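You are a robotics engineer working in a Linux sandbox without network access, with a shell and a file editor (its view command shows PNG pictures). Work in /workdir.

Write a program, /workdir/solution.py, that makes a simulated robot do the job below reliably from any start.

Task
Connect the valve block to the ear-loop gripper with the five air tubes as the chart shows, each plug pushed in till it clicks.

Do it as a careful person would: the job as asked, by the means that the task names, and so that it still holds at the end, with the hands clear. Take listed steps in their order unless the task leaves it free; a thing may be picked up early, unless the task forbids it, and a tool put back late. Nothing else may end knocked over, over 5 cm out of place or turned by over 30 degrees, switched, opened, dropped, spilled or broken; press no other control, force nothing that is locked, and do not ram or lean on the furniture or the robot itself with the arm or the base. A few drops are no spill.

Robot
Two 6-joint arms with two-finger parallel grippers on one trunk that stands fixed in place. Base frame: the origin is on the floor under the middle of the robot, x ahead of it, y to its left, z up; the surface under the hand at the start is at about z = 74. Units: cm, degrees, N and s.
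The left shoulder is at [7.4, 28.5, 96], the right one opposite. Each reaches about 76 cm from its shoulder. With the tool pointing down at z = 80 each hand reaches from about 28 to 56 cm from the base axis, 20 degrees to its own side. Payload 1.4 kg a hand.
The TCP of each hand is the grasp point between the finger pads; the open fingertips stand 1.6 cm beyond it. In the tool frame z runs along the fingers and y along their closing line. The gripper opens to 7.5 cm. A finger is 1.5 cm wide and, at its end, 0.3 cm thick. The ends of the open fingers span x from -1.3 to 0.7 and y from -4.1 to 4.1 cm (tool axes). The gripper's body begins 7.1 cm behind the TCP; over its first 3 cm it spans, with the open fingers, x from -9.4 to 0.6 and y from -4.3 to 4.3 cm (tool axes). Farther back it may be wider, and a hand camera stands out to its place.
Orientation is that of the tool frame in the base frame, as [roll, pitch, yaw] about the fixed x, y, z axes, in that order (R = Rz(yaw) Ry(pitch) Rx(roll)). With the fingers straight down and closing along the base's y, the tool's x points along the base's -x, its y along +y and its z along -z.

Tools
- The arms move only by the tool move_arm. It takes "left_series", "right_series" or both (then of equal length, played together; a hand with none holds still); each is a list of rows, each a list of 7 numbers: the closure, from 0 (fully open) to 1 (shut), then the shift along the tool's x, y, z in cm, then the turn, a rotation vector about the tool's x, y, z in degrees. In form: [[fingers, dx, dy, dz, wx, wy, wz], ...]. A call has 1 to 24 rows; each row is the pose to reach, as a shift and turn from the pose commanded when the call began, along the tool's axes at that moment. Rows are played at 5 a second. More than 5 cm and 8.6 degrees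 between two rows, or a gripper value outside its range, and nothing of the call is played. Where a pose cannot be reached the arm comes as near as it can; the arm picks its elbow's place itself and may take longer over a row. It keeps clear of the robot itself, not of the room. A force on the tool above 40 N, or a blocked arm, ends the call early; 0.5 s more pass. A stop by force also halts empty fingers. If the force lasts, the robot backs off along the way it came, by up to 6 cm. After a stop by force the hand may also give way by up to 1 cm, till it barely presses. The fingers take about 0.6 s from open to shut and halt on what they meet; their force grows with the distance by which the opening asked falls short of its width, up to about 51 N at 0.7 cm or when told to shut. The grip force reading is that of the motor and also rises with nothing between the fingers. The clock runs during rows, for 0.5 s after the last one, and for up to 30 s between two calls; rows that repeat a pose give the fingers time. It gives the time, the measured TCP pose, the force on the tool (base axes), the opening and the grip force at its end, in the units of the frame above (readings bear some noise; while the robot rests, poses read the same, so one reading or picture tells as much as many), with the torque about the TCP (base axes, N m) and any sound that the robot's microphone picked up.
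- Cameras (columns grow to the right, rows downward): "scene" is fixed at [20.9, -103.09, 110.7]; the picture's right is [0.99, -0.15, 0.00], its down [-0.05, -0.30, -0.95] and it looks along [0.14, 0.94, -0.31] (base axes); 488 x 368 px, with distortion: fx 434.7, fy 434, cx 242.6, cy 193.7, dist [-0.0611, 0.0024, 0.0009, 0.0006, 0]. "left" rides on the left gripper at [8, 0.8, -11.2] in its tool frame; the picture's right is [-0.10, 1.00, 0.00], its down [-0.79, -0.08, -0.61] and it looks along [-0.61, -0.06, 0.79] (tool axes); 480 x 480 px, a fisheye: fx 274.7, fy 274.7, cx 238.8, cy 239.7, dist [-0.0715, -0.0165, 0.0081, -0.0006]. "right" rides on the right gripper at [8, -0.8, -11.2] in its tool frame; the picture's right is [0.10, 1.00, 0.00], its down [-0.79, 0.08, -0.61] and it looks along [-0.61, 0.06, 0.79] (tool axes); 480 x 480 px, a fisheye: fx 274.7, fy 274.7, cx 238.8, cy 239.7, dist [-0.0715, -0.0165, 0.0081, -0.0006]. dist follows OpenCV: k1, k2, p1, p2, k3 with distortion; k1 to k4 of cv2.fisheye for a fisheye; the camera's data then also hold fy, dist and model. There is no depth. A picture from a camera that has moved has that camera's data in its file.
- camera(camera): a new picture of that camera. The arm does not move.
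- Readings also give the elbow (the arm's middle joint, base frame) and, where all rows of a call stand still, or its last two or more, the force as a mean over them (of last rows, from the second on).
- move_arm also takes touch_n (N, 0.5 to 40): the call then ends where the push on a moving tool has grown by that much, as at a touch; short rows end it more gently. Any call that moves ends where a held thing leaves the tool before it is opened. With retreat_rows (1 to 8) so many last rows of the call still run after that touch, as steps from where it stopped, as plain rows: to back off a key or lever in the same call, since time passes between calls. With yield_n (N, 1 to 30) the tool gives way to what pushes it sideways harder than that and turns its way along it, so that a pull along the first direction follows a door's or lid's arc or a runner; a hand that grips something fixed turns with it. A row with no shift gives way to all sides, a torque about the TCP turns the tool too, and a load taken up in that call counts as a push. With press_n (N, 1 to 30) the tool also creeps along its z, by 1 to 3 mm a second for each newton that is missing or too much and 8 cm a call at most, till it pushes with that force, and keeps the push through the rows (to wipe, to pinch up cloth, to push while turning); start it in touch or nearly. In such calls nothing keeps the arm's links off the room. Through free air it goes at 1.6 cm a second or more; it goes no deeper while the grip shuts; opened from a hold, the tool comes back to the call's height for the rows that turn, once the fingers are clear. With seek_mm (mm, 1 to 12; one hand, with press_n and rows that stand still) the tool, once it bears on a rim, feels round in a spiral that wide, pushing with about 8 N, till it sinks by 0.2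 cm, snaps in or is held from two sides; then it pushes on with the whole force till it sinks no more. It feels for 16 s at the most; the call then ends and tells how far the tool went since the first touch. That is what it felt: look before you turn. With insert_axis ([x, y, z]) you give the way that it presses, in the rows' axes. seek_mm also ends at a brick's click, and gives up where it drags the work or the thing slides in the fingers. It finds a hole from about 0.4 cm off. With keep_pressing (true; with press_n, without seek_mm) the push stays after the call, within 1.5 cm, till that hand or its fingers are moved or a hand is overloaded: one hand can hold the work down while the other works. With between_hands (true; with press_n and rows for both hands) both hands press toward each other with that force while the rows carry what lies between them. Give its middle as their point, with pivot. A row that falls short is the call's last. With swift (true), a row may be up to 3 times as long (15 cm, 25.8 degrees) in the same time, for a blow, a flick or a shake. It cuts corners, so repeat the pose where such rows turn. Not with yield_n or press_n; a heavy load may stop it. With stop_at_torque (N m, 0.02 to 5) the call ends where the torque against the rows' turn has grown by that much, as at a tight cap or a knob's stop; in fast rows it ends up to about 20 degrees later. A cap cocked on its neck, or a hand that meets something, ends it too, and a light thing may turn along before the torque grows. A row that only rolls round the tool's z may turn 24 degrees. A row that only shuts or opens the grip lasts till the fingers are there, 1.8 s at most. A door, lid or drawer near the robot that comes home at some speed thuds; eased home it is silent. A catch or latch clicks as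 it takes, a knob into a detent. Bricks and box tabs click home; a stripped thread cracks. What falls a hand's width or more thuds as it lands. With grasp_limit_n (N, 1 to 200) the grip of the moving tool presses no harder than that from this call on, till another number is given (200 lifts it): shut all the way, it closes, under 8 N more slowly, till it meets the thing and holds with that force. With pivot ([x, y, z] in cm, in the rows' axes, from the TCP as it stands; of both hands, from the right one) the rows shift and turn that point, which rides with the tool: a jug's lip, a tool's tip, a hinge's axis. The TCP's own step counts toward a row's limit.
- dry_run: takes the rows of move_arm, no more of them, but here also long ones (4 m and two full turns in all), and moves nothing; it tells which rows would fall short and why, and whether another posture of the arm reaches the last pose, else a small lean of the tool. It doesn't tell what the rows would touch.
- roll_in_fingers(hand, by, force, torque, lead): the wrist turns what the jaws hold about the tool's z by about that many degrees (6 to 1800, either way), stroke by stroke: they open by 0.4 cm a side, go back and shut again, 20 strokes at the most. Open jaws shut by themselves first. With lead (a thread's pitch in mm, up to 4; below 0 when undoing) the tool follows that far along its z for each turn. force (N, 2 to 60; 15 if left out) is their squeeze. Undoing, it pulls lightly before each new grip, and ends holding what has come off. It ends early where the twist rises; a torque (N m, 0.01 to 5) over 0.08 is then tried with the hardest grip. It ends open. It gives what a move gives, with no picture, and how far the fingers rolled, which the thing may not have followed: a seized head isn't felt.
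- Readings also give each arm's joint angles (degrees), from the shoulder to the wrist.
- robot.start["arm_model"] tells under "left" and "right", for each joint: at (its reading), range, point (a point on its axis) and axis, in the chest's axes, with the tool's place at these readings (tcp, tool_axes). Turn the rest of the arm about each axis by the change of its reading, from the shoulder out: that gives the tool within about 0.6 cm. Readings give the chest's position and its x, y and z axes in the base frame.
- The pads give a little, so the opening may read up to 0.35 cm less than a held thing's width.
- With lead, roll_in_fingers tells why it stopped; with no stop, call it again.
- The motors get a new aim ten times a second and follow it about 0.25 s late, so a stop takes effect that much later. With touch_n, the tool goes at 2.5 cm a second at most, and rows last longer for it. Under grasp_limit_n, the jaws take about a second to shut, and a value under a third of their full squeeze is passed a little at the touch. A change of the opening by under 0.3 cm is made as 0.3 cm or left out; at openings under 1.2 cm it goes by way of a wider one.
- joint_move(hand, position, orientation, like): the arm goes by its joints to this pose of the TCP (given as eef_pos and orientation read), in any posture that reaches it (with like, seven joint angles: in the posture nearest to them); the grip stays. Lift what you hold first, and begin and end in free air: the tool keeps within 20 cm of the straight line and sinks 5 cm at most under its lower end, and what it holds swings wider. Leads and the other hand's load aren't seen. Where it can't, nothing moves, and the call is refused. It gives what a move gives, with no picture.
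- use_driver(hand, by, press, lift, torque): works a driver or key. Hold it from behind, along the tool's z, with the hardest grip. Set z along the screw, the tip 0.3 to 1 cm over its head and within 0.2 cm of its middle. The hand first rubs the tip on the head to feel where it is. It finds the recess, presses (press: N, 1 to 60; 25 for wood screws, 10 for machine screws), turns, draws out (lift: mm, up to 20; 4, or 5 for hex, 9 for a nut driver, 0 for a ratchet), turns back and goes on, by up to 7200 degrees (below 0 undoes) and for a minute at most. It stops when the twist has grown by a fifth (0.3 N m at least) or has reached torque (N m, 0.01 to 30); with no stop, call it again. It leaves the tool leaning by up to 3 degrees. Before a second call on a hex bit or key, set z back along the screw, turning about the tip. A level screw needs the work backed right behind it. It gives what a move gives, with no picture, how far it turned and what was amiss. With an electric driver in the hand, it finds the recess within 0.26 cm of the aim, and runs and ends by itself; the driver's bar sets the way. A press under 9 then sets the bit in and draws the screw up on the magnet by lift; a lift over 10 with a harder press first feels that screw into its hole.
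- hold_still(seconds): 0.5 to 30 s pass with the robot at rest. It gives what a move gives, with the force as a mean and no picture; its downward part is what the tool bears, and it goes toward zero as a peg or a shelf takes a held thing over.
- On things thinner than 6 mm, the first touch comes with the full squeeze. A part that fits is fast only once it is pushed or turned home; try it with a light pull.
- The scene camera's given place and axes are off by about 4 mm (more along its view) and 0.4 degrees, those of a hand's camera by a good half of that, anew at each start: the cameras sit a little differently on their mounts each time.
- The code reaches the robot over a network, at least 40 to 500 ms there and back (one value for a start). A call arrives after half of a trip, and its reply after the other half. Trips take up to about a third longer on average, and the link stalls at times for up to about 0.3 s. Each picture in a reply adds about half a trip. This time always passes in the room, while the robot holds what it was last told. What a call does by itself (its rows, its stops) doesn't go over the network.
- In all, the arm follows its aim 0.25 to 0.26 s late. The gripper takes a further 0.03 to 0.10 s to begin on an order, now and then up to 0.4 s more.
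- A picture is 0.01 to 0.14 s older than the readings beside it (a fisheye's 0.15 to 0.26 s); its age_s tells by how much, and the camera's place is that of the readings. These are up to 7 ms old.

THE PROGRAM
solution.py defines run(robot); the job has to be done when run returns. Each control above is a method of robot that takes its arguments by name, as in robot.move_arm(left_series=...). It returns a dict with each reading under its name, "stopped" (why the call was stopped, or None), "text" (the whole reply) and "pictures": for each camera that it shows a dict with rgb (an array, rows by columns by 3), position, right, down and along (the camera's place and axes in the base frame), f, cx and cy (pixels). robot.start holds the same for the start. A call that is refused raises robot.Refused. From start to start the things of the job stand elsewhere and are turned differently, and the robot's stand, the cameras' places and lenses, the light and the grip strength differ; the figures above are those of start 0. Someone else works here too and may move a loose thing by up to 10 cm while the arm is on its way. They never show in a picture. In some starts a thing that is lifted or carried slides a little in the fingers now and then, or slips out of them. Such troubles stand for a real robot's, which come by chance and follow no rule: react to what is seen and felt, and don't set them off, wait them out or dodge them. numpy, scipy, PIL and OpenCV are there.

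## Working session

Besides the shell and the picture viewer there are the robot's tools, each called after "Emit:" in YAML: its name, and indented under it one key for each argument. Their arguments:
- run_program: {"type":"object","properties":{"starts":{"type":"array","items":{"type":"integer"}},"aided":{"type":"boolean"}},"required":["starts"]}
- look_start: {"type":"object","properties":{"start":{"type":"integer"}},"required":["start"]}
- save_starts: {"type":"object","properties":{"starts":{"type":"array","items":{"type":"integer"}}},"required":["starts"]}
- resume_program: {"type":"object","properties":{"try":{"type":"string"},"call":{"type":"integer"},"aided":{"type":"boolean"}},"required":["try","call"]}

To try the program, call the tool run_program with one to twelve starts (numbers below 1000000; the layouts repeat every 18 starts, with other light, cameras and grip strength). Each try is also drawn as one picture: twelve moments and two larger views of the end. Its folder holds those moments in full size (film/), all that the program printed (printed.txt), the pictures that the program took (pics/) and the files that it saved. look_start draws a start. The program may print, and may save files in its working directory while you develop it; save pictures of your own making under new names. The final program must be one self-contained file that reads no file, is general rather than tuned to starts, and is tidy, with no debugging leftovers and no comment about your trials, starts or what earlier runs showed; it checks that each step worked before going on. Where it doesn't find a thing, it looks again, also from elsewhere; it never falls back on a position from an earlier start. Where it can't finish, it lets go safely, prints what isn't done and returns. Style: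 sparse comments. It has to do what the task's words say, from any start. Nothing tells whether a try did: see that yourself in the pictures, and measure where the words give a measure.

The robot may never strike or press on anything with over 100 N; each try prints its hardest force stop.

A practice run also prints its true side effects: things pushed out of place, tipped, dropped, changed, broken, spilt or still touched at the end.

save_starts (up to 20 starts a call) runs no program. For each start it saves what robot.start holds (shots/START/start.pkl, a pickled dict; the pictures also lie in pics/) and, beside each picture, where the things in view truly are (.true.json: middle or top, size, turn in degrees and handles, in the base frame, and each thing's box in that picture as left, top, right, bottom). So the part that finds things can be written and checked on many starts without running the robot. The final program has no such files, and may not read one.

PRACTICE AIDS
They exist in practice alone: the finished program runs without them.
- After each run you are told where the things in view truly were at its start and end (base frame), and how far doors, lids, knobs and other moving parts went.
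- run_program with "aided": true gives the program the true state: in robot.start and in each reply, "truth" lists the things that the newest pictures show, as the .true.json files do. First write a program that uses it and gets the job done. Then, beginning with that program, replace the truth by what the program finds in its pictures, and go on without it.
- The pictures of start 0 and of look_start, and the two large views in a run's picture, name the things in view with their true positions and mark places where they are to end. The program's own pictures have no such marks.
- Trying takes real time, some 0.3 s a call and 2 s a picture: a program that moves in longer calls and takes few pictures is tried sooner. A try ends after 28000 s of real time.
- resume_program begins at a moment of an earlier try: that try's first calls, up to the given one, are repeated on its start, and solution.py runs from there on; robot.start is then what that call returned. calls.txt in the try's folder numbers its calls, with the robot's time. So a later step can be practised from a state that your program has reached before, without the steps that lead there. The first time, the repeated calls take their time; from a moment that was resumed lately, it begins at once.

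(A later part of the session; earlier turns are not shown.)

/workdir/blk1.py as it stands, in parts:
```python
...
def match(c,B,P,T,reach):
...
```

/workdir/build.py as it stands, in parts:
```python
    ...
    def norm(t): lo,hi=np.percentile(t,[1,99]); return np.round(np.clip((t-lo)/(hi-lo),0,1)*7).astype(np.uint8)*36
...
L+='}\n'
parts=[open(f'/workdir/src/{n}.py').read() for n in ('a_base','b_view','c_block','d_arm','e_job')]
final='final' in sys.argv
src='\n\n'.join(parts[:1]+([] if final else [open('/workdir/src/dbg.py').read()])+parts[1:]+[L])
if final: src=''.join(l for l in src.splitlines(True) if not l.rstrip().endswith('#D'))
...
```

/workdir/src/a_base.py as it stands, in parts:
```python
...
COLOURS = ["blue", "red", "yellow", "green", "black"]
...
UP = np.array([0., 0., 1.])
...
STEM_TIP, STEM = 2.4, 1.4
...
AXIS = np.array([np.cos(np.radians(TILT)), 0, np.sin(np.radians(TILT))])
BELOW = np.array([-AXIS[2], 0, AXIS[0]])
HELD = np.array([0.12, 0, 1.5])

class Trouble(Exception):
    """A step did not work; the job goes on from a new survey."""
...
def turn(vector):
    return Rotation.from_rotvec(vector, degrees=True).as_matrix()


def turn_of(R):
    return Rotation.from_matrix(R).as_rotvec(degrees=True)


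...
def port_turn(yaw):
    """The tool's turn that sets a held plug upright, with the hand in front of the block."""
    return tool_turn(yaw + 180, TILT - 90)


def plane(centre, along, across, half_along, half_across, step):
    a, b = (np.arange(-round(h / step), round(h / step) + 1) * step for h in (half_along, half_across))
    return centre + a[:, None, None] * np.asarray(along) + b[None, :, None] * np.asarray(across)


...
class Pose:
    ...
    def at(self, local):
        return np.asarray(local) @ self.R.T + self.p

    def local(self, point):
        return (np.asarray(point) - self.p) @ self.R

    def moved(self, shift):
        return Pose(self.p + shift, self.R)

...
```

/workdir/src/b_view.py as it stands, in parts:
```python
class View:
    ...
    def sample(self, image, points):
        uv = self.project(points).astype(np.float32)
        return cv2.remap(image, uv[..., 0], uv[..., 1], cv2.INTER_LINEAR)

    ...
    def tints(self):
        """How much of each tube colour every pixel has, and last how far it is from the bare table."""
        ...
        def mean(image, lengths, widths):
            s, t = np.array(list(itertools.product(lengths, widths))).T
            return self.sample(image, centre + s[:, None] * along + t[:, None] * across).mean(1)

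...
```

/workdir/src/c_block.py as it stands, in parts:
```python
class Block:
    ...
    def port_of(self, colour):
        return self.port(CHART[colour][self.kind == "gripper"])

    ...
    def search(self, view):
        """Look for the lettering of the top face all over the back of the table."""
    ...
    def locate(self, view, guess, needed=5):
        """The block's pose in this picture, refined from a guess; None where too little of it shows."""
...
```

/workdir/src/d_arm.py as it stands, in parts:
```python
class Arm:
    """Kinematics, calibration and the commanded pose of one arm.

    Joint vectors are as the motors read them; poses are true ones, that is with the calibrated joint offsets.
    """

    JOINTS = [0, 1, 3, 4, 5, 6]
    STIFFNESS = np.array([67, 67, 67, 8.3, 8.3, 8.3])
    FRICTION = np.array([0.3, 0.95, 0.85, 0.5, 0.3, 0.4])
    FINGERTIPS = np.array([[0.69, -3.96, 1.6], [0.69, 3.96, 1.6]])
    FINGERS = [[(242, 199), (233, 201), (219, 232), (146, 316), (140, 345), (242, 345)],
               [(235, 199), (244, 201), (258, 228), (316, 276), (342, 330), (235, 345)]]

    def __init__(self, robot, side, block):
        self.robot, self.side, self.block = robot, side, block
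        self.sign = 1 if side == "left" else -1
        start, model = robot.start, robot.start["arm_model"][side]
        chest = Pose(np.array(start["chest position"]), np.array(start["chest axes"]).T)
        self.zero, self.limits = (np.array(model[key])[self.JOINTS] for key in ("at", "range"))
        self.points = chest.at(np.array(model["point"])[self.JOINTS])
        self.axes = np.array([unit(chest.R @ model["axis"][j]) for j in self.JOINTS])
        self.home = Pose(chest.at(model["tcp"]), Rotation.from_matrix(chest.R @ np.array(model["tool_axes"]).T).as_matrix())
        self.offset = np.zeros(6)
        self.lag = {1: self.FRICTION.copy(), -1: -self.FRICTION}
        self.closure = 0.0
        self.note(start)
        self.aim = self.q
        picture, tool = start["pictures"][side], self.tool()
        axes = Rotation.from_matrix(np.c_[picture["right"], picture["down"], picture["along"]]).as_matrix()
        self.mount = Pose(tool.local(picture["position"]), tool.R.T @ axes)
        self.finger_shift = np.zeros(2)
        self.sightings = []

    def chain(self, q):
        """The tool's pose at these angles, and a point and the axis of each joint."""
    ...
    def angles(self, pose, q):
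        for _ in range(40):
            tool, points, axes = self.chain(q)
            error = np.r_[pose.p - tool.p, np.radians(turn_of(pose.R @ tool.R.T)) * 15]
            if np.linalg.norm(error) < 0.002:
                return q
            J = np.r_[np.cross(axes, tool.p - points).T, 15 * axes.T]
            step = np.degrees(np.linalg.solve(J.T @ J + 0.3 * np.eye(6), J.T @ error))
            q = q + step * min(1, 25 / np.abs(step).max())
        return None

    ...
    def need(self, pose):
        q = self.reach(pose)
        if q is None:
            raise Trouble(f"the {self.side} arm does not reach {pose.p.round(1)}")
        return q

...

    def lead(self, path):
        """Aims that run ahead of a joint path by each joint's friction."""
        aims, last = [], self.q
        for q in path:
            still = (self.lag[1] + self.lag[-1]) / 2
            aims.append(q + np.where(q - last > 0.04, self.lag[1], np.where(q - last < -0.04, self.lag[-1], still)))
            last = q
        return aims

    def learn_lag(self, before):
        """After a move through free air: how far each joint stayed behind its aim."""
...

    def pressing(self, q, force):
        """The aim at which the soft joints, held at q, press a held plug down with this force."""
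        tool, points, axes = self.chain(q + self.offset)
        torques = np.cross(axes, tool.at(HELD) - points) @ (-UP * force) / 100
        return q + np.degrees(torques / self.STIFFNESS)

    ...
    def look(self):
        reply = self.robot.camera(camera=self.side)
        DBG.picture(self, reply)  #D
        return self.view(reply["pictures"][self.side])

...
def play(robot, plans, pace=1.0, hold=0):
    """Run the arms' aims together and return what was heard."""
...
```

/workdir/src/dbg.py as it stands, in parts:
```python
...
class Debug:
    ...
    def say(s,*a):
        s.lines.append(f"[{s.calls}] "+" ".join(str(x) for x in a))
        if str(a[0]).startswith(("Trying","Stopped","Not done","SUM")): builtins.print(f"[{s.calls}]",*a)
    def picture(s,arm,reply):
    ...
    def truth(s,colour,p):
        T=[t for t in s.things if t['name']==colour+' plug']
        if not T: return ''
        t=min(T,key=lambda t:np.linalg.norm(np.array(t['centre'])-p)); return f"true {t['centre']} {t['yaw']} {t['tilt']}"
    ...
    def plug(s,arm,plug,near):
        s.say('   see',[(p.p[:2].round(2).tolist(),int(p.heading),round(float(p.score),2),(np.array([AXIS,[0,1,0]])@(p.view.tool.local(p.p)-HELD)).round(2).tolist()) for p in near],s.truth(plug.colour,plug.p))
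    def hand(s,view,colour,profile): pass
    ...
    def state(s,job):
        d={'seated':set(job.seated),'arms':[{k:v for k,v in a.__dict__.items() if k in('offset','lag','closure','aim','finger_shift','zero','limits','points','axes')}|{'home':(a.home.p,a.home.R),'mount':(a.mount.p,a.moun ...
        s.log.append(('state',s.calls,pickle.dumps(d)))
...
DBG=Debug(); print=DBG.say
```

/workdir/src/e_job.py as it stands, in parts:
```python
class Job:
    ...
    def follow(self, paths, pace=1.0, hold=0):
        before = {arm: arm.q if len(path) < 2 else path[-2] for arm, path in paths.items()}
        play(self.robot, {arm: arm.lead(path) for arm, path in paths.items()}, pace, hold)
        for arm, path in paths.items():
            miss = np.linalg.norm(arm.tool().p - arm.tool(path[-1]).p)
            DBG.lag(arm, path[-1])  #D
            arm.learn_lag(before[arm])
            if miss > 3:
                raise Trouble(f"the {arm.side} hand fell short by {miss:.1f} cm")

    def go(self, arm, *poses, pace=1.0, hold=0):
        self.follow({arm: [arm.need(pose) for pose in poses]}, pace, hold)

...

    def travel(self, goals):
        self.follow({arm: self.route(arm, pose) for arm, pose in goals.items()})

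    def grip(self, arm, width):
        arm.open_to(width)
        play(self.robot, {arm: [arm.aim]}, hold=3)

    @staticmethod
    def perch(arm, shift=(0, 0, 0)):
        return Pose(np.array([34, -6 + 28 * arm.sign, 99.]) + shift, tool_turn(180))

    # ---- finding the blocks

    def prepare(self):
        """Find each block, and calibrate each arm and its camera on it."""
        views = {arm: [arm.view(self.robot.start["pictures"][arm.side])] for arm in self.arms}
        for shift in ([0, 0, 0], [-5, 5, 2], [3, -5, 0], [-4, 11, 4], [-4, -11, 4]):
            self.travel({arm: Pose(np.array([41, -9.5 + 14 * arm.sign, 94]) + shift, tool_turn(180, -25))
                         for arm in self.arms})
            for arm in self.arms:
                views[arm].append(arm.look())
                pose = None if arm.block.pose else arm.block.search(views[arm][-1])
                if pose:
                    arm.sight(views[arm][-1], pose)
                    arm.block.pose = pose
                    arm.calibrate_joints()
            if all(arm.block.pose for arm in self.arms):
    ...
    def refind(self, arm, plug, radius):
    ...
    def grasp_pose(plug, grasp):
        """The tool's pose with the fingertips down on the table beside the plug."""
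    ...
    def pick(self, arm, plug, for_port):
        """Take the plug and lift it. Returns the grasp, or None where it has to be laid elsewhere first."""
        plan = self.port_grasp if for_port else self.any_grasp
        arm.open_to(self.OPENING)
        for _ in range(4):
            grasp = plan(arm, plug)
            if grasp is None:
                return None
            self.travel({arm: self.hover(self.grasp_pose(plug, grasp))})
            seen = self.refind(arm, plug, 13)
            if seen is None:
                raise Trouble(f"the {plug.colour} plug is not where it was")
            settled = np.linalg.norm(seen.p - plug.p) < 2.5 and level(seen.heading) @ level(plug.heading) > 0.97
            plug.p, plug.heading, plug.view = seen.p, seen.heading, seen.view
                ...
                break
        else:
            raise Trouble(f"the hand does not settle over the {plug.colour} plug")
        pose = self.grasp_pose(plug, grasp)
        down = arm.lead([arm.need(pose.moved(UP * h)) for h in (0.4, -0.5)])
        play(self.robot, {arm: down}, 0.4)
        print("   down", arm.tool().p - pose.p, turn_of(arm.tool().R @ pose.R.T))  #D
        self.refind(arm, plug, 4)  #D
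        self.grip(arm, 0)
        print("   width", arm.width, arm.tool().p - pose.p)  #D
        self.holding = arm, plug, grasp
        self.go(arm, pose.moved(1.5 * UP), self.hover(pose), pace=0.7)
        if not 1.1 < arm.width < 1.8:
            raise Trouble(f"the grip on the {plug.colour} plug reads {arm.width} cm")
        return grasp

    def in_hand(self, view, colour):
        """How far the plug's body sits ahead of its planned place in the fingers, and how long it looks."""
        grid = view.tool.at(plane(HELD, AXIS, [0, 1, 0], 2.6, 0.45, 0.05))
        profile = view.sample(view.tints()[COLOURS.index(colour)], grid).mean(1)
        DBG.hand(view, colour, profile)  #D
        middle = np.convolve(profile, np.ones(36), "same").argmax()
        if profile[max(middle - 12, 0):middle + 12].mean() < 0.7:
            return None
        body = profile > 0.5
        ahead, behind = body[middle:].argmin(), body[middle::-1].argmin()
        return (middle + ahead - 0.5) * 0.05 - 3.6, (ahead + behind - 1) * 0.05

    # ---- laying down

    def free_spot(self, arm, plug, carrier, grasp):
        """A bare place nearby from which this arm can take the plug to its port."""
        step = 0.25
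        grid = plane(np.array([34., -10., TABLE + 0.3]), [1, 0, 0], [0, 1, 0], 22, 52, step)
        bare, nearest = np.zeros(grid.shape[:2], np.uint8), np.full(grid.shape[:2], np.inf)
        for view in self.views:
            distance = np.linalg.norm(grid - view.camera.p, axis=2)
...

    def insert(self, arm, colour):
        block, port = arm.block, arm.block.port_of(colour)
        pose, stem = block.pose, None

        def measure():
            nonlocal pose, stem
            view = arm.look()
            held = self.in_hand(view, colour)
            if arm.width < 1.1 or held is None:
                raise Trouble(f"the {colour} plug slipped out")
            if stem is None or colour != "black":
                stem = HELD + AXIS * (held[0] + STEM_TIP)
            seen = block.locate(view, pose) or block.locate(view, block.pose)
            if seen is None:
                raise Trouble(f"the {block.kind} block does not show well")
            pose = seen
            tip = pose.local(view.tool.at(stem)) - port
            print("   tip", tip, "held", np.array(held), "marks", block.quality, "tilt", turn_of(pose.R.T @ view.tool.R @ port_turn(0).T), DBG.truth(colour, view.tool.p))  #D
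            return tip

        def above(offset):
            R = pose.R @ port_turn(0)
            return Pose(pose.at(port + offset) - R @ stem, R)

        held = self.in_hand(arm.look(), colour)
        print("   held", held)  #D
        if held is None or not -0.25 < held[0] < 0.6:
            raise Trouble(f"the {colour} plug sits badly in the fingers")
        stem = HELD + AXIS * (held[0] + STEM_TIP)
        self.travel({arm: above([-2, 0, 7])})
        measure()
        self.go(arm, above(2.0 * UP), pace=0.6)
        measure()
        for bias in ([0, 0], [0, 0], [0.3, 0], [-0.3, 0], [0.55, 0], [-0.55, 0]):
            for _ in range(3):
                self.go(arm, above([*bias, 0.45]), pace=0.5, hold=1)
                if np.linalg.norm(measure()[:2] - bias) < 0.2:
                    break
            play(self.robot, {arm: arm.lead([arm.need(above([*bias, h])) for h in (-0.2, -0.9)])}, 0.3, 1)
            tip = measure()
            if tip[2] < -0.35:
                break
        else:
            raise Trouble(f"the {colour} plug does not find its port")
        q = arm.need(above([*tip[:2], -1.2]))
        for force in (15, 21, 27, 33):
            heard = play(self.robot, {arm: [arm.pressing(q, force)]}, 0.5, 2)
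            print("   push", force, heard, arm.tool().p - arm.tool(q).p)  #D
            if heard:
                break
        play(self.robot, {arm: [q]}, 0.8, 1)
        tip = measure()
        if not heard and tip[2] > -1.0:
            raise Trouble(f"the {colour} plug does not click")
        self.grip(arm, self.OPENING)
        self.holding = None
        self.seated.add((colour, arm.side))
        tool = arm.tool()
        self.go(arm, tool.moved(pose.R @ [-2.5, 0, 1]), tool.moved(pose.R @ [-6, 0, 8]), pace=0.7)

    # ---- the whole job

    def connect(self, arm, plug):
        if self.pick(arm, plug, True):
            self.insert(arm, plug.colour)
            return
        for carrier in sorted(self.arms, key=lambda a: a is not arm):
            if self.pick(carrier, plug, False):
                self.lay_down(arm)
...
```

View /workdir/v/a.png

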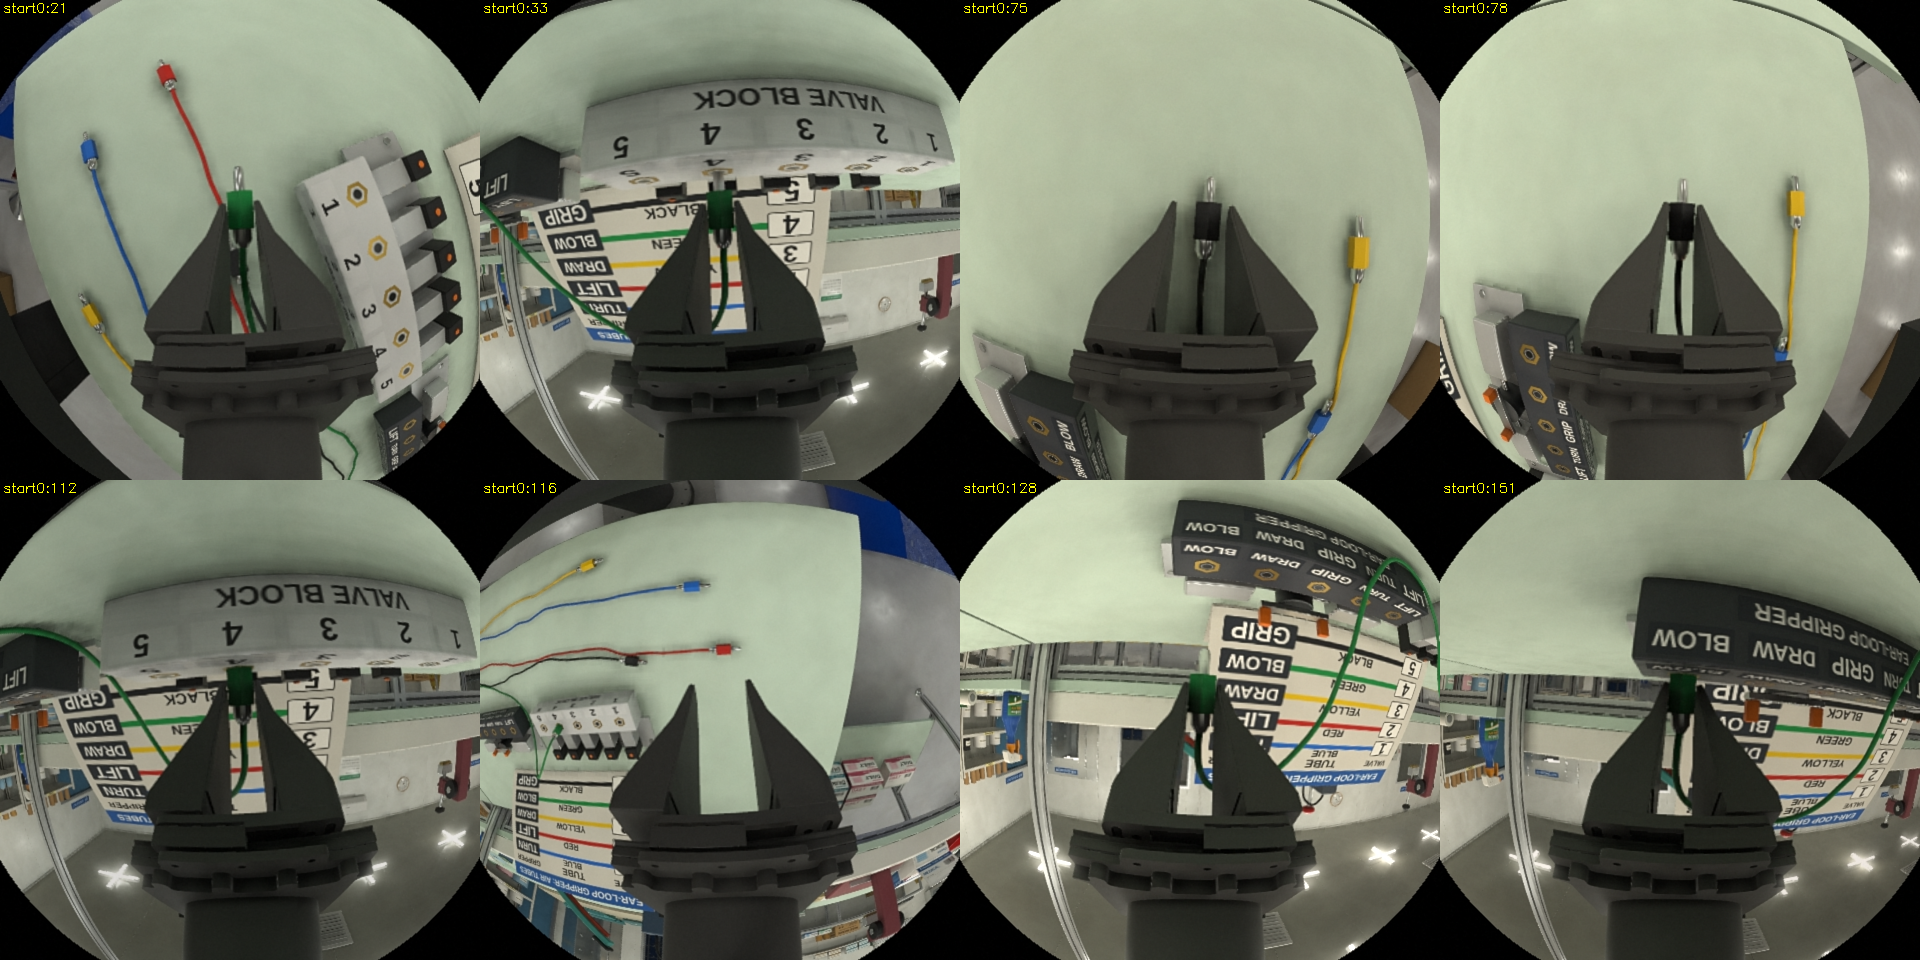

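```bash
cd /workdir && cat > ed.py <<'E'
def sub(path,old,new,count=1):
    s=open(path).read(); assert s.count(old)>=1,(path,old[:60]); assert count!=1 or s.count(old)==1,('multi',old[:60]); open(path,'w').write(s.replace(old,new))
def between(path,a,b,new):
    s=open(path).read(); i=s.index(a); j=s.index(b,i+len(a)) if b else len(s); open(path,'w').write(s[:i]+new+s[j:])
A,B,C,D,E_=[f'/workdir/src/{n}.py' for n in ('a_base','b_view','c_block','d_arm','e_job')]
E
python3 - <<'E'
from ed import *
sub(A,"HELD = np.array([0.12, 0, 1.5])","HELD = np.array([0.07, 0, 1.46])")
sub(D,"FRICTION = np.array([0.3, 0.95, 0.85, 0.5, 0.3, 0.4])","FRICTION = np.array([0.17, 0.72, 0.55, 0.27, 0.35, 0.25])")
sub(D,"self.lag = {1: self.FRICTION.copy(), -1: -self.FRICTION}","self.sag = np.zeros(6)")
between(D,"    def lead(self","    def pressing",'''    def trail(self, way):
        """How far the joints stay behind their aims when they move this way."""
        return self.sag + self.FRICTION * np.sign(way) * (np.abs(way) > 0.05)

    def lead(self, path):
        return [q + self.trail(q - last) for last, q in zip([self.q] + path, path)]

    def learn_sag(self, way):
        """After a move through free air; a wide gap means that the command is not where it was thought to be."""
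        gap = self.aim - self.q - self.trail(way)
        self.aim = self.aim - (gap - np.clip(gap, -0.9, 0.9))
        self.sag = np.clip(self.sag + 0.2 * np.clip(gap, -0.6, 0.6) * (np.abs(way) > 2), -1, 1)

    def run_up(self, pose, back):
        """A last stretch of the way to this pose along which no joint stands still, as a change of angles."""
        q = self.need(pose)
        tool, points, axes = self.chain(q + self.offset)
        J = np.r_[np.cross(axes, tool.at(HELD) - points).T * np.pi / 180, axes.T]
        ways = [np.linalg.solve(J, np.r_[-back, spin]) for spin in itertools.product((0, -2, 2, -4, 4), repeat=3)]
        ways = [way for way in ways if np.all((q - way > self.limits[:, 0]) & (q - way < self.limits[:, 1]))] or ways[:1]
        return max(ways, key=lambda way: np.minimum(np.abs(way) / [1, 1.6, 2, 2.5, 2.5, 1.5], 1).sum() - 0.02 * np.abs(way).sum())

    def glide(self, pose, way, trail):
        """Aims for a steady approach. Short steps stick and slip; this ends the same way each time."""
        q = self.need(pose)
        return [q - way] * 2 + [q - way * left + trail for left in np.linspace(5 / 6, 0, 6)]

''')
sub(D,'''    def pressing(self, q, force):
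        """The aim at which the soft joints, held at q, press a held plug down with this force."""
        tool, points, axes = self.chain(q + self.offset)
        torques = np.cross(axes, tool.at(HELD) - points) @ (-UP * force) / 100
        return q + np.degrees(torques / self.STIFFNESS)''','''    def pressing(self, force):
        """What to add to the aims so that the soft joints press a held plug straight down with this force."""
        tool, points, axes = self.chain(self.q + self.offset)
        torques = np.cross(axes, tool.at(HELD) - points) @ (-UP * force) / 100
        return np.degrees(torques / self.STIFFNESS)''')
sub(E_,"before = {arm: arm.q if len(path) < 2 else path[-2] for arm, path in paths.items()}","ways = {arm: path[-1] - ([arm.q] + path)[-2] for arm, path in paths.items()}")
sub(E_,"arm.learn_lag(before[arm])","arm.learn_sag(ways[arm])")
between(E_,"        for _ in range(4):\n            self.go(arm, self.grasp_pose","        self.grip(arm, 0)",'''        back = UP if for_port else -self.grasp_pose(plug, grasp).R[:, 2]
        way = arm.run_up(self.grasp_pose(plug, grasp), 2.4 * back)
        trail, height = arm.trail(way), 1.5
        for _ in range(6):
            aim = self.grasp_pose(plug, grasp).moved(height * back)
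            play(self.robot, {arm: arm.glide(aim, way, trail)}, 0.7)
            seen = self.refind(arm, plug, 4)
            if seen is None:
                raise Trouble(f"the {plug.colour} plug is lost from sight")
            plug.p = seen.p
            pose = self.grasp_pose(plug, grasp)
            print("   glide", height, arm.tool().p - aim.p, turn_of(arm.tool().R @ pose.R.T))  #D
            along, across, _ = np.abs((pose.p - arm.tool().p) @ turn(UP * (plug.heading + grasp[0])))
            if height > 0:
                trail = arm.aim - arm.q
                height = -0.5 if np.linalg.norm(pose.p + height * back - arm.tool().p) < 1.2 else height
            elif along < (0.25 if for_port else 0.6) and across < 0.5:
                break
        else:
            raise Trouble(f"the hand does not settle at the {plug.colour} plug")
''')
between(E_,"    def in_hand(self","    # ---- laying down",'''    @staticmethod
    def in_hand(view, colour):
        """How far the plug's body sits ahead of its planned place in the fingers, by its front edge."""
        step = 0.05
        tint = view.sample(view.tints()[COLOURS.index(colour)], view.tool.at(plane(HELD, AXIS, [0, 1, 0], 2.5, 0.5, step)))
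        profile = np.min([strip.mean(1) for strip in np.split(tint, 3, axis=1)], 0)
        DBG.hand(view, colour, profile)  #D
        body = np.convolve(profile > 0.5, np.ones(10), "valid") == 10
        front = np.nonzero(body[:-1] & ~body[1:])[0]
        return (front[-1] + 9.5) * step - 3.5 if len(front) else None

''')
between(E_,"    def insert(self","    # ---- the whole job",'''    def insert(self, arm, colour):
        block, port = arm.block, arm.block.port_of(colour)
        pose = block.pose
        ahead = self.in_hand(arm.look(), colour)
        print("   held", ahead)  #D
        if ahead is None or not -0.35 < ahead < 0.45:
            raise Trouble(f"the {colour} plug sits badly in the fingers")
        stem = HELD + AXIS * (ahead + STEM_TIP)

        def measure():
            nonlocal pose
            view = arm.look()
            if arm.width < 1.1:
                raise Trouble(f"the {colour} plug slipped out")
            pose = block.locate(view, pose) or block.locate(view, block.pose)
            if pose is None:
                raise Trouble(f"the {block.kind} block does not show well")
            tip = pose.local(view.tool.at(stem)) - port
            print("   tip", tip, "held", round(self.in_hand(view, colour) or -9, 2), "w", arm.width, "marks", int(block.quality[0]), "tilt", turn_of(pose.R.T @ view.tool.R @ port_turn(0).T), DBG.truth(colour, view.tool.p))  #D
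            return tip

        def above(*offset):
            R = pose.R @ port_turn(0)
            return Pose(pose.at(port + offset) - R @ stem, R)

        self.travel({arm: above(-1, 0, 5)})
        measure()
        way = arm.run_up(above(0, 0, 0), 2.4 * UP)
        trail = arm.trail(way)
        for depth in (0, 0, 0.3, -0.3, 0.55, -0.55):
            play(self.robot, {arm: arm.glide(above(depth, 0, 0.8), way, trail)}, 0.7)
            measure()
            trail = arm.aim - arm.q
            aims = arm.glide(above(depth, 0, -0.45), way, trail)
            play(self.robot, {arm: aims + [aims[-1] + arm.pressing(force) for force in (0, 1.5, 3, 4)]}, 0.7)
            tip = measure()
            if tip[2] < -0.3:
                break
            play(self.robot, {arm: [aims[-1]]}, 0.7)
        else:
            raise Trouble(f"the {colour} plug does not find its port")
        home = arm.need(above(*tip[:2], -STEM)) + arm.sag
        for force in (15, 21, 27, 33):
            heard = play(self.robot, {arm: [home + arm.pressing(force)]}, 0.5, 2)
            print("   push", force, heard, arm.tool().p - arm.tool(home).p)  #D
            if "snap" in heard:
                break
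        play(self.robot, {arm: [home]}, 0.8, 1)
        measure()  #D
        if "snap" not in heard:
            raise Trouble(f"the {colour} plug does not click")
        self.seated.add((colour, arm.side))
        self.holding = None
        self.grip(arm, self.OPENING)
        tool = arm.tool()
        self.go(arm, tool.moved(pose.R @ [-2.5, 0, 1]), tool.moved(pose.R @ [-6, 0, 8]), pace=0.7)

''')
sub('/workdir/src/dbg.py',"'lag','closure'","'sag','closure'")
sub('/workdir/src/dbg.py','''"Not done","SUM"''','''"SUM"''')
sub(E_,"for _ in range(40):","for _ in range(16):")
E
python3 build.py
```

```text
54422 6434
```

Emit:
run_program:
  starts: [0,1,2]
  aided: true

```text
start 0: the program ran to its end; ended at 557 s after 376 calls; force stops 0; side effects: none; picture: runs/009_start0/film.png
truly, at the start (base frame, cm): blue air tube middle [29.8, -10.8, 74.3]; blue plug middle [31.1, 17.9, 74.7], turned -3.0 degrees; blue plug middle [28.6, -39.6, 74.7], turned -4.0 degrees; red air tube middle [37.6, -7.2, 74.3]; red plug middle [40.7, 21.5, 74.7], turned -6.0 degrees; red plug middle [34.6, -35.8, 74.7], turned -6.0 degrees; yellow air tube middle [26.9, -24.8, 74.3]; yellow plug middle [24.7, 4.0, 74.7], turned 5.0 degrees; yellow plug middle [29.2, -53.5, 74.7], turned 4.0 degrees; green air tube middle [40.7, -19.3, 74.3]; green plug middle [42.1, 9.4, 74.7], turned -7.0 degrees; green plug middle [41.0, -48.1, 74.7], turned 1.0 degrees; black air tube middle [39.1, -25.6, 74.3]; black plug middle [39.7, 3.2, 74.7], turned -4.0 degrees; black plug middle [39.3, -54.4, 74.7], turned 0.0 degrees
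truly, at the end (base frame, cm): blue air tube middle [45.0, -15.4, 81.2]; blue plug middle [49.5, 3.9, 78.7], turned 25.0 degrees; blue plug middle [34.3, -40.0, 74.8], turned 158.0 degrees; red air tube middle [43.2, -10.7, 80.7]; red plug middle [49.5, -0.3, 78.7], turned 26.0 degrees; red plug middle [49.5, -23.1, 78.7], turned 164.0 degrees; yellow air tube middle [31.2, -24.6, 74.4]; yellow plug middle [26.6, 3.7, 74.7], turned -164.0 degrees; yellow plug middle [30.5, -53.1, 74.8], turned 175.0 degrees; green air tube middle [45.0, -24.7, 79.0]; green plug middle [49.5, -8.7, 78.7], turned 28.0 degrees; green plug middle [49.5, -39.9, 78.7], turned 151.0 degrees; black air tube middle [52.6, -27.5, 83.1]; black plug middle [49.5, -12.9, 78.7], turned 20.0 degrees; black plug middle [49.5, -31.5, 78.7], turned 88.0 degrees
[93] Trying again: a move was stopped: stopped in row 4 (right hand): the arm was blocked; the commanded pose is now the measured one
[182] Trying again: a move was stopped: stopped in row 4 (right hand): the arm was blocked; the commanded pose is now the measured one
[228] Trying again: the hand does not settle at the black plug
[275] Trying again: a move was stopped: stopped in row 3 (right hand): the arm was blocked; the commanded pose is now the measured one
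[289] Trying again: the black plug is lost from sight
[299] Trying again: the black plug is lost from sight
[309] Trying again: the black plug is lost from sight
[376] SUM seated 7 t=556.4 real=1147

start 1: the program ran to its end; ended at 358 s after 275 calls; force stops 0; side effects: none; picture: runs/009_start1/film.png
truly, at the start (base frame, cm): blue air tube middle [24.0, -15.1, 74.3]; blue plug middle [23.8, 13.7, 74.7], turned 0.0 degrees; blue plug middle [24.2, -43.9, 74.7], turned 0.0 degrees; red air tube middle [31.8, -13.1, 74.4]; red plug middle [32.1, 15.6, 74.7], turned 0.0 degrees; red plug middle [28.7, -41.6, 74.7], turned -17.0 degrees; yellow air tube middle [26.8, -4.8, 74.3]; yellow plug middle [24.1, 23.9, 74.7], turned 5.0 degrees; yellow plug middle [29.5, -33.5, 74.7], turned 5.0 degrees; green air tube middle [36.8, -5.7, 74.3]; green plug middle [39.4, 23.0, 74.7], turned -5.0 degrees; green plug middle [34.2, -34.4, 74.7], turned -5.0 degrees; black air tube middle [30.2, -20.3, 74.3]; black plug middle [28.9, 8.3, 74.7], turned 5.0 degrees; black plug middle [33.2, -48.8, 74.7], turned 4.0 degrees; tube chart middle [67.8, -6.3, 87.3], turned -94.0 degrees
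truly, at the end (base frame, cm): blue air tube middle [44.3, -5.3, 83.6]; blue plug middle [44.5, 8.9, 78.7], turned 72.0 degrees; blue plug middle [44.5, -22.3, 78.7], turned -150.0 degrees; red air tube middle [41.1, -6.0, 79.4]; red plug middle [44.5, 4.7, 78.7], turned 92.0 degrees; red plug middle [44.5, -18.1, 78.7], turned -178.0 degrees; yellow air tube middle [42.6, -15.6, 80.9]; yellow plug middle [44.5, 0.5, 78.7], turned 13.0 degrees; yellow plug middle [44.5, -30.7, 78.7], turned -165.0 degrees; green air tube middle [42.4, -18.1, 79.9]; green plug middle [44.5, -3.7, 78.7], turned 29.0 degrees; green plug middle [44.5, -34.9, 78.7], turned -151.0 degrees; black air tube middle [42.6, -15.5, 80.2]; black plug middle [44.5, -7.9, 78.7], turned 28.0 degrees; black plug middle [44.5, -26.5, 78.7], turned -149.0 degrees
[275] SUM seated 10 t=357.8 real=751

start 2: the program ran to its end; ended at 485 s after 322 calls; force stops 0; side effects: air green a is still touched; picture: runs/009_start2/film.png
truly, at the start (base frame, cm): blue air tube middle [34.8, -15.1, 74.3]; blue plug middle [33.5, 13.7, 74.7], turned 3.0 degrees; blue plug middle [36.1, -43.9, 74.7], turned 3.0 degrees; red air tube middle [42.9, 1.6, 74.3]; red plug middle [43.4, 30.4, 74.7], turned -2.0 degrees; red plug middle [42.1, -27.1, 74.7], turned -8.0 degrees; yellow air tube middle [31.5, -5.1, 74.3]; yellow plug middle [32.1, 23.7, 74.7], turned -1.0 degrees; yellow plug middle [30.9, -33.9, 74.7], turned -1.0 degrees; green air tube middle [45.8, -7.7, 74.3]; green plug middle [45.9, 21.1, 74.7], turned 0.0 degrees; green plug middle [45.7, -36.5, 74.7], turned 0.0 degrees; black air tube middle [40.3, -11.4, 74.3]; black plug middle [39.9, 17.4, 74.7], turned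 1.0 degrees; black plug middle [41.0, -40.2, 74.7], turned 2.0 degrees
truly, at the end (base frame, cm): blue air tube middle [58.8, -3.7, 82.4]; blue plug middle [54.5, 13.9, 78.7], turned 30.0 degrees; blue plug middle [54.5, -17.3, 78.7], turned -150.0 degrees; red air tube middle [49.1, -2.7, 79.7]; red plug middle [54.5, 9.7, 78.7], turned 29.0 degrees; red plug middle [54.5, -13.1, 78.7], turned 179.0 degrees; yellow air tube middle [31.8, -5.0, 74.3]; yellow plug middle [32.0, 23.8, 74.7], turned 4.0 degrees; yellow plug middle [30.9, -33.8, 74.7], turned -1.0 degrees; green air tube middle [39.3, 2.9, 75.2]; green plug middle [39.3, 27.3, 80.1], turned -144.0 degrees; green plug middle [43.9, -24.5, 74.8], turned 11.0 degrees; black air tube middle [50.7, -13.2, 81.1]; black plug middle [54.5, -2.9, 78.7], turned 29.0 degrees; black plug middle [54.5, -21.5, 78.7], turned -179.0 degrees
[215] Trying again: a move was stopped: stopped in row 5 (left hand): the arm was blocked; the commanded pose is now the measured one
[322] Trying again: no clear way for the left hand
[322] Stopped: the left arm does not reach [40.1 26.4 84.8]
[322] SUM seated 6 t=484.3 real=874
```

```bash
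cd /workdir && cat > lg.py <<'E'
import sys,re
run=sys.argv[1]; a=int(sys.argv[2]) if len(sys.argv)>2 else 0; b=int(sys.argv[3]) if len(sys.argv)>3 else 9999; pat=sys.argv[4] if len(sys.argv)>4 else '.'
for l in open(f'/workdir/runs/{run}/log.txt'):
    m=re.match(r'\[(\d+)\]',l)
    if m and a<=int(m[1])<=b and re.search(pat,l): print(re.sub(r' +',' ',l.rstrip()).replace('[ ','[').replace(' ]',']')[:170])
E
python3 lg.py 009_start1 0 999 '==|tip|push' | head -64;
```

```text
[12] == green left at [39.89 22.52] 82.0 t=8.3 real=13
[23] tip [-1.07 0.24 5.15] held 0.28 w 1.43 marks 18 tilt [0.2 -0.34 -0.3] true [43.2, -3.4, 85.2] 28.0 2
[25] tip [-0.11 -0.09 0.83] held 0.23 w 1.43 marks 18 tilt [0.23 -0.19 -0.22] true [44.2, -3.8, 81.0] 28.0 2
[27] tip [0.22 -0.03 -0.8] held 0.28 w 1.43 marks 18 tilt [-0.27 0.53 0.23] true [44.5, -3.7, 79.4] 29.0 1
[28] push 15 heard: snap [-0.45 0.14 -0.58]
[30] tip [0.22 -0.02 -1.49] held 0.23 w 1.42 marks 17 tilt [-0.28 0.25 0.22] true [44.5, -3.7, 78.7] 29.0 1
[35] == green right at [34.36 -35.23] 282.0 t=39.7 real=66
[46] tip [-1.36 0.36 4.6] held -0.07 w 1.38 marks 18 tilt [0.57 0.64 0.2] true [43.5, -34.5, 84.7] -150.0 1
[48] tip [0.18 -0.09 0.93] held -0.07 w 1.38 marks 17 tilt [-0.32 -0.25 -0.18] true [45.0, -35.0, 81.1] -151.0 1
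[50] tip [0.25 0.05 -0.02] held -0.07 w 1.38 marks 16 tilt [0.26 -0.57 0.34] true [45.0, -34.8, 80.1] -150.0 0
[53] tip [-0.19 0.27 0.51] held -0.07 w 1.38 marks 18 tilt [0.47 0.42 0.28] true [44.6, -34.6, 80.6] -151.0 2
[55] tip [0.32 -0.08 -0.03] held -0.12 w 1.38 marks 16 tilt [0.02 -0.52 0.1] true [45.1, -34.9, 80.1] -151.0 2
[58] tip [0.25 -0.03 0.62] held -0.12 w 1.38 marks 16 tilt [-0.01 0.39 -0.36] true [45.0, -34.9, 80.7] -151.0 3
[60] tip [0.59 0.02 -0.03] held -0.12 w 1.38 marks 15 tilt [0.24 -0.61 0.4] true [45.3, -34.9, 80.1] -151.0 4
[63] tip [-0.39 0.14 0.58] held -0.12 w 1.36 marks 17 tilt [0.4 -0.03 -0.04] true [44.4, -34.8, 80.7] -151.0 5
[65] tip [-0.15 -0.01 -0.42] held -0.12 w 1.33 marks 16 tilt [-0.03 0.17 0.32] true [44.6, -34.9, 79.7] -151.0 3
[66] push 15 heard: snap [-0.91 0.26 -0.62]
[68] tip [-0.39 -0.01 -1.43] held -9 w 1.32 marks 13 tilt [0.04 0.68 0.24] true [44.5, -34.9, 78.7] -151.0 1
[73] == black right at [33.87 -47.73] 276.0 t=92.0 real=165
[86] tip [-1.08 0. 4.55] held 0.08 w 1.43 marks 17 tilt [-0.46 0.33 0.04] true [43.4, -26.5, 84.9] -149.0 2
[88] tip [0.2 -0.13 0.95] held 0.08 w 1.43 marks 17 tilt [0.3 -0.24 -0.31] true [44.5, -26.6, 81.2] -149.0 1
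[90] tip [0.18 -0. -0.47] held 0.18 w 1.42 marks 16 tilt [-0.5 -0.16 0.3] true [44.5, -26.5, 79.7] -148.0 1
[91] push 15 heard: snap [-0.66 0.02 -0.68]
[93] tip [0.18 -0.01 -1.48] held 1.33 w 1.42 marks 15 tilt [-0.28 0.34 0.04] true [44.5, -26.5, 78.7] -148.0 1
[98] == black left at [28.91 9.41] 82.0 t=125.1 real=246
[109] tip [-1.21 -0.12 4.33] held 0.12 w 1.42 marks 16 tilt [0.77 0.14 -0.64] true [43.2, -8.1, 84.6] 28.0 1
[111] tip [0.12 0.03 0.66] held 0.18 w 1.42 marks 15 tilt [0.29 0.01 -0.13] true [44.6, -7.9, 81.0] 29.0 1
[113] tip [0.11 -0. -0.7] held 0.28 w 1.42 marks 15 tilt [-0.7 0.33 0.47] true [44.5, -7.9, 79.5] 29.0 1
[114] push 15 heard: snap [-0.33 0.2 -0.55]
[116] tip [0.12 -0.01 -1.51] held 0.23 w 1.42 marks 14 tilt [-0.67 0.25 -0.05] true [44.5, -7.9, 78.7] 28.0 1
[121] == red right at [30.15 -39.3] 250.0 t=155.4 real=320
[132] tip [-1.23 -0.6 4.71] held 0.28 w 1.29 marks 16 tilt [-1.41 0.04 0.05] true [43.2, -18.6, 85.0] -177.0 2
[134] tip [-0.19 -0.1 0.6] held 0.28 w 1.28 marks 16 tilt [-0.79 0.18 0.03] true [44.1, -18.2, 80.8] -177.0 2
[136] tip [0.23 -0.01 -0.46] held 0.28 w 1.28 marks 15 tilt [0.57 -0.37 -0.55] true [44.5, -18.1, 79.7] -178.0 1
[137] push 15 [-0.67 0.03 -0.27]
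[138] push 21 heard: snap [-0.96 0.11 -1.01]
[140] tip [0.22 -0. -1.49] held 0.28 w 1.27 marks 14 tilt [0.13 0.26 0.35] true [44.5, -18.1, 78.7] -178.0 1
[145] == red left at [30.18 19.79] 112.0 t=186.5 real=377
[156] tip [-1. 0.02 4.57] held -0.07 w 1.46 marks 15 tilt [0.15 0.32 -0.3] true [43.4, 4.7, 84.8] 92.0 1
[158] tip [-0.03 -0.04 0.62] held -0.12 w 1.46 marks 14 tilt [0.19 -0.03 0.01] true [44.3, 4.6, 80.8] 92.0 1
[160] tip [0.23 0.01 -0.49] held -0.07 w 1.46 marks 14 tilt [-0.66 0.3 0.24] true [44.5, 4.7, 79.7] 92.0 1
[161] push 15 heard: snap [-0.4 0.31 -0.62]
[163] tip [0.23 0.01 -1.46] held -0.07 w 1.46 marks 12 tilt [-0.34 0.28 0.08] true [44.5, 4.7, 78.7] 92.0 1
[168] == yellow left at [24.69 23.78] 94.0 t=215.9 real=425
[179] tip [-0.95 0.03 4.65] held -0.17 w 1.16 marks 15 tilt [0.42 0.27 -0.5] true [44.2, 0.5, 84.7] 16.0 1
[181] tip [0.03 0.04 0.67] held -0.17 w 1.16 marks 14 tilt [0.26 -0.1 0.32] true [45.1, 0.6, 80.8] 17.0 1
[183] tip [0.15 -0.09 -0.02] held -0.17 w 1.16 marks 14 tilt [-0.28 -0.4 0.05] true [45.2, 0.4, 80.1] 17.0 0
[186] tip [-0.16 0.11 0.68] held -0.17 w 1.16 marks 15 tilt [-0.07 0.35 -0.54] true [44.9, 0.6, 80.8] 16.0 1
[188] tip [0.11 -0.17 -0.02] held -0.17 w 1.16 marks 14 tilt [0.06 -0.35 0.69] true [45.1, 0.4, 80.1] 17.0 1
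[191] tip [0.21 -0.03 0.67] held -0.17 w 1.16 marks 15 tilt [0.39 0.59 -0.04] true [45.3, 0.5, 80.8] 16.0 1
[193] tip [0.54 -0.12 -0.02] held -0.17 w 1.16 marks 15 tilt [-0.59 -0.39 0.28] true [45.6, 0.4, 80.1] 17.0 1
[196] tip [-0.5 -0.17 0.65] held -0.17 w 1.16 marks 14 tilt [-0.16 0.29 -0.44] true [44.6, 0.4, 80.8] 16.0 2
[198] tip [-0.38 -0.05 -0.45] held -0.17 w 1.16 marks 14 tilt [0.14 0.12 0.15] true [44.7, 0.5, 79.7] 15.0 4
[199] push 15 heard: snap [-0.6 0.36 -0.69]
[201] tip [-0.59 -0.04 -1.45] held -0.22 w 1.13 marks 10 tilt [-0.48 -0.03 0.08] true [44.5, 0.5, 78.7] 13.0 0
[206] == yellow right at [29.5 -38.94] 270.0 t=266.4 real=547
[217] tip [-1.1 0.08 4.8] held 0.03 w 1.39 marks 17 tilt [0.22 -0.32 0.08] true [43.3, -30.6, 85.0] -164.0 0
[219] tip [0.08 -0.24 0.69] held 0.03 w 1.39 marks 15 tilt [0.32 0.1 -0.62] true [44.4, -30.9, 80.9] -164.0 1
[221] tip [0.21 -0.02 -0.45] held -0.02 w 1.39 marks 15 tilt [-0.48 -0.63 0.2] true [44.5, -30.7, 79.7] -164.0 1
[222] push 15 heard: snap [-0.48 0.33 -0.4]
[224] tip [0.23 -0.03 -1.5] held 0.03 w 1.39 marks 13 tilt [-0.28 0.18 -0.22] true [44.5, -30.7, 78.7] -165.0 0
[229] == blue right at [24.67 -42.89] 270.0 t=297.2 real=616
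[240] tip [-0.62 -0.33 4.91] held 0.08 w 1.43 marks 15 tilt [-1.03 -1.05 0.09] true [43.8, -22.5, 85.1] -150.0 1
[242] tip [0.22 0.05 0.9] held 0.08 w 1.42 marks 14 tilt [0.07 -0.07 -0.16] true [44.5, -22.3, 81.0] -150.0 1
```

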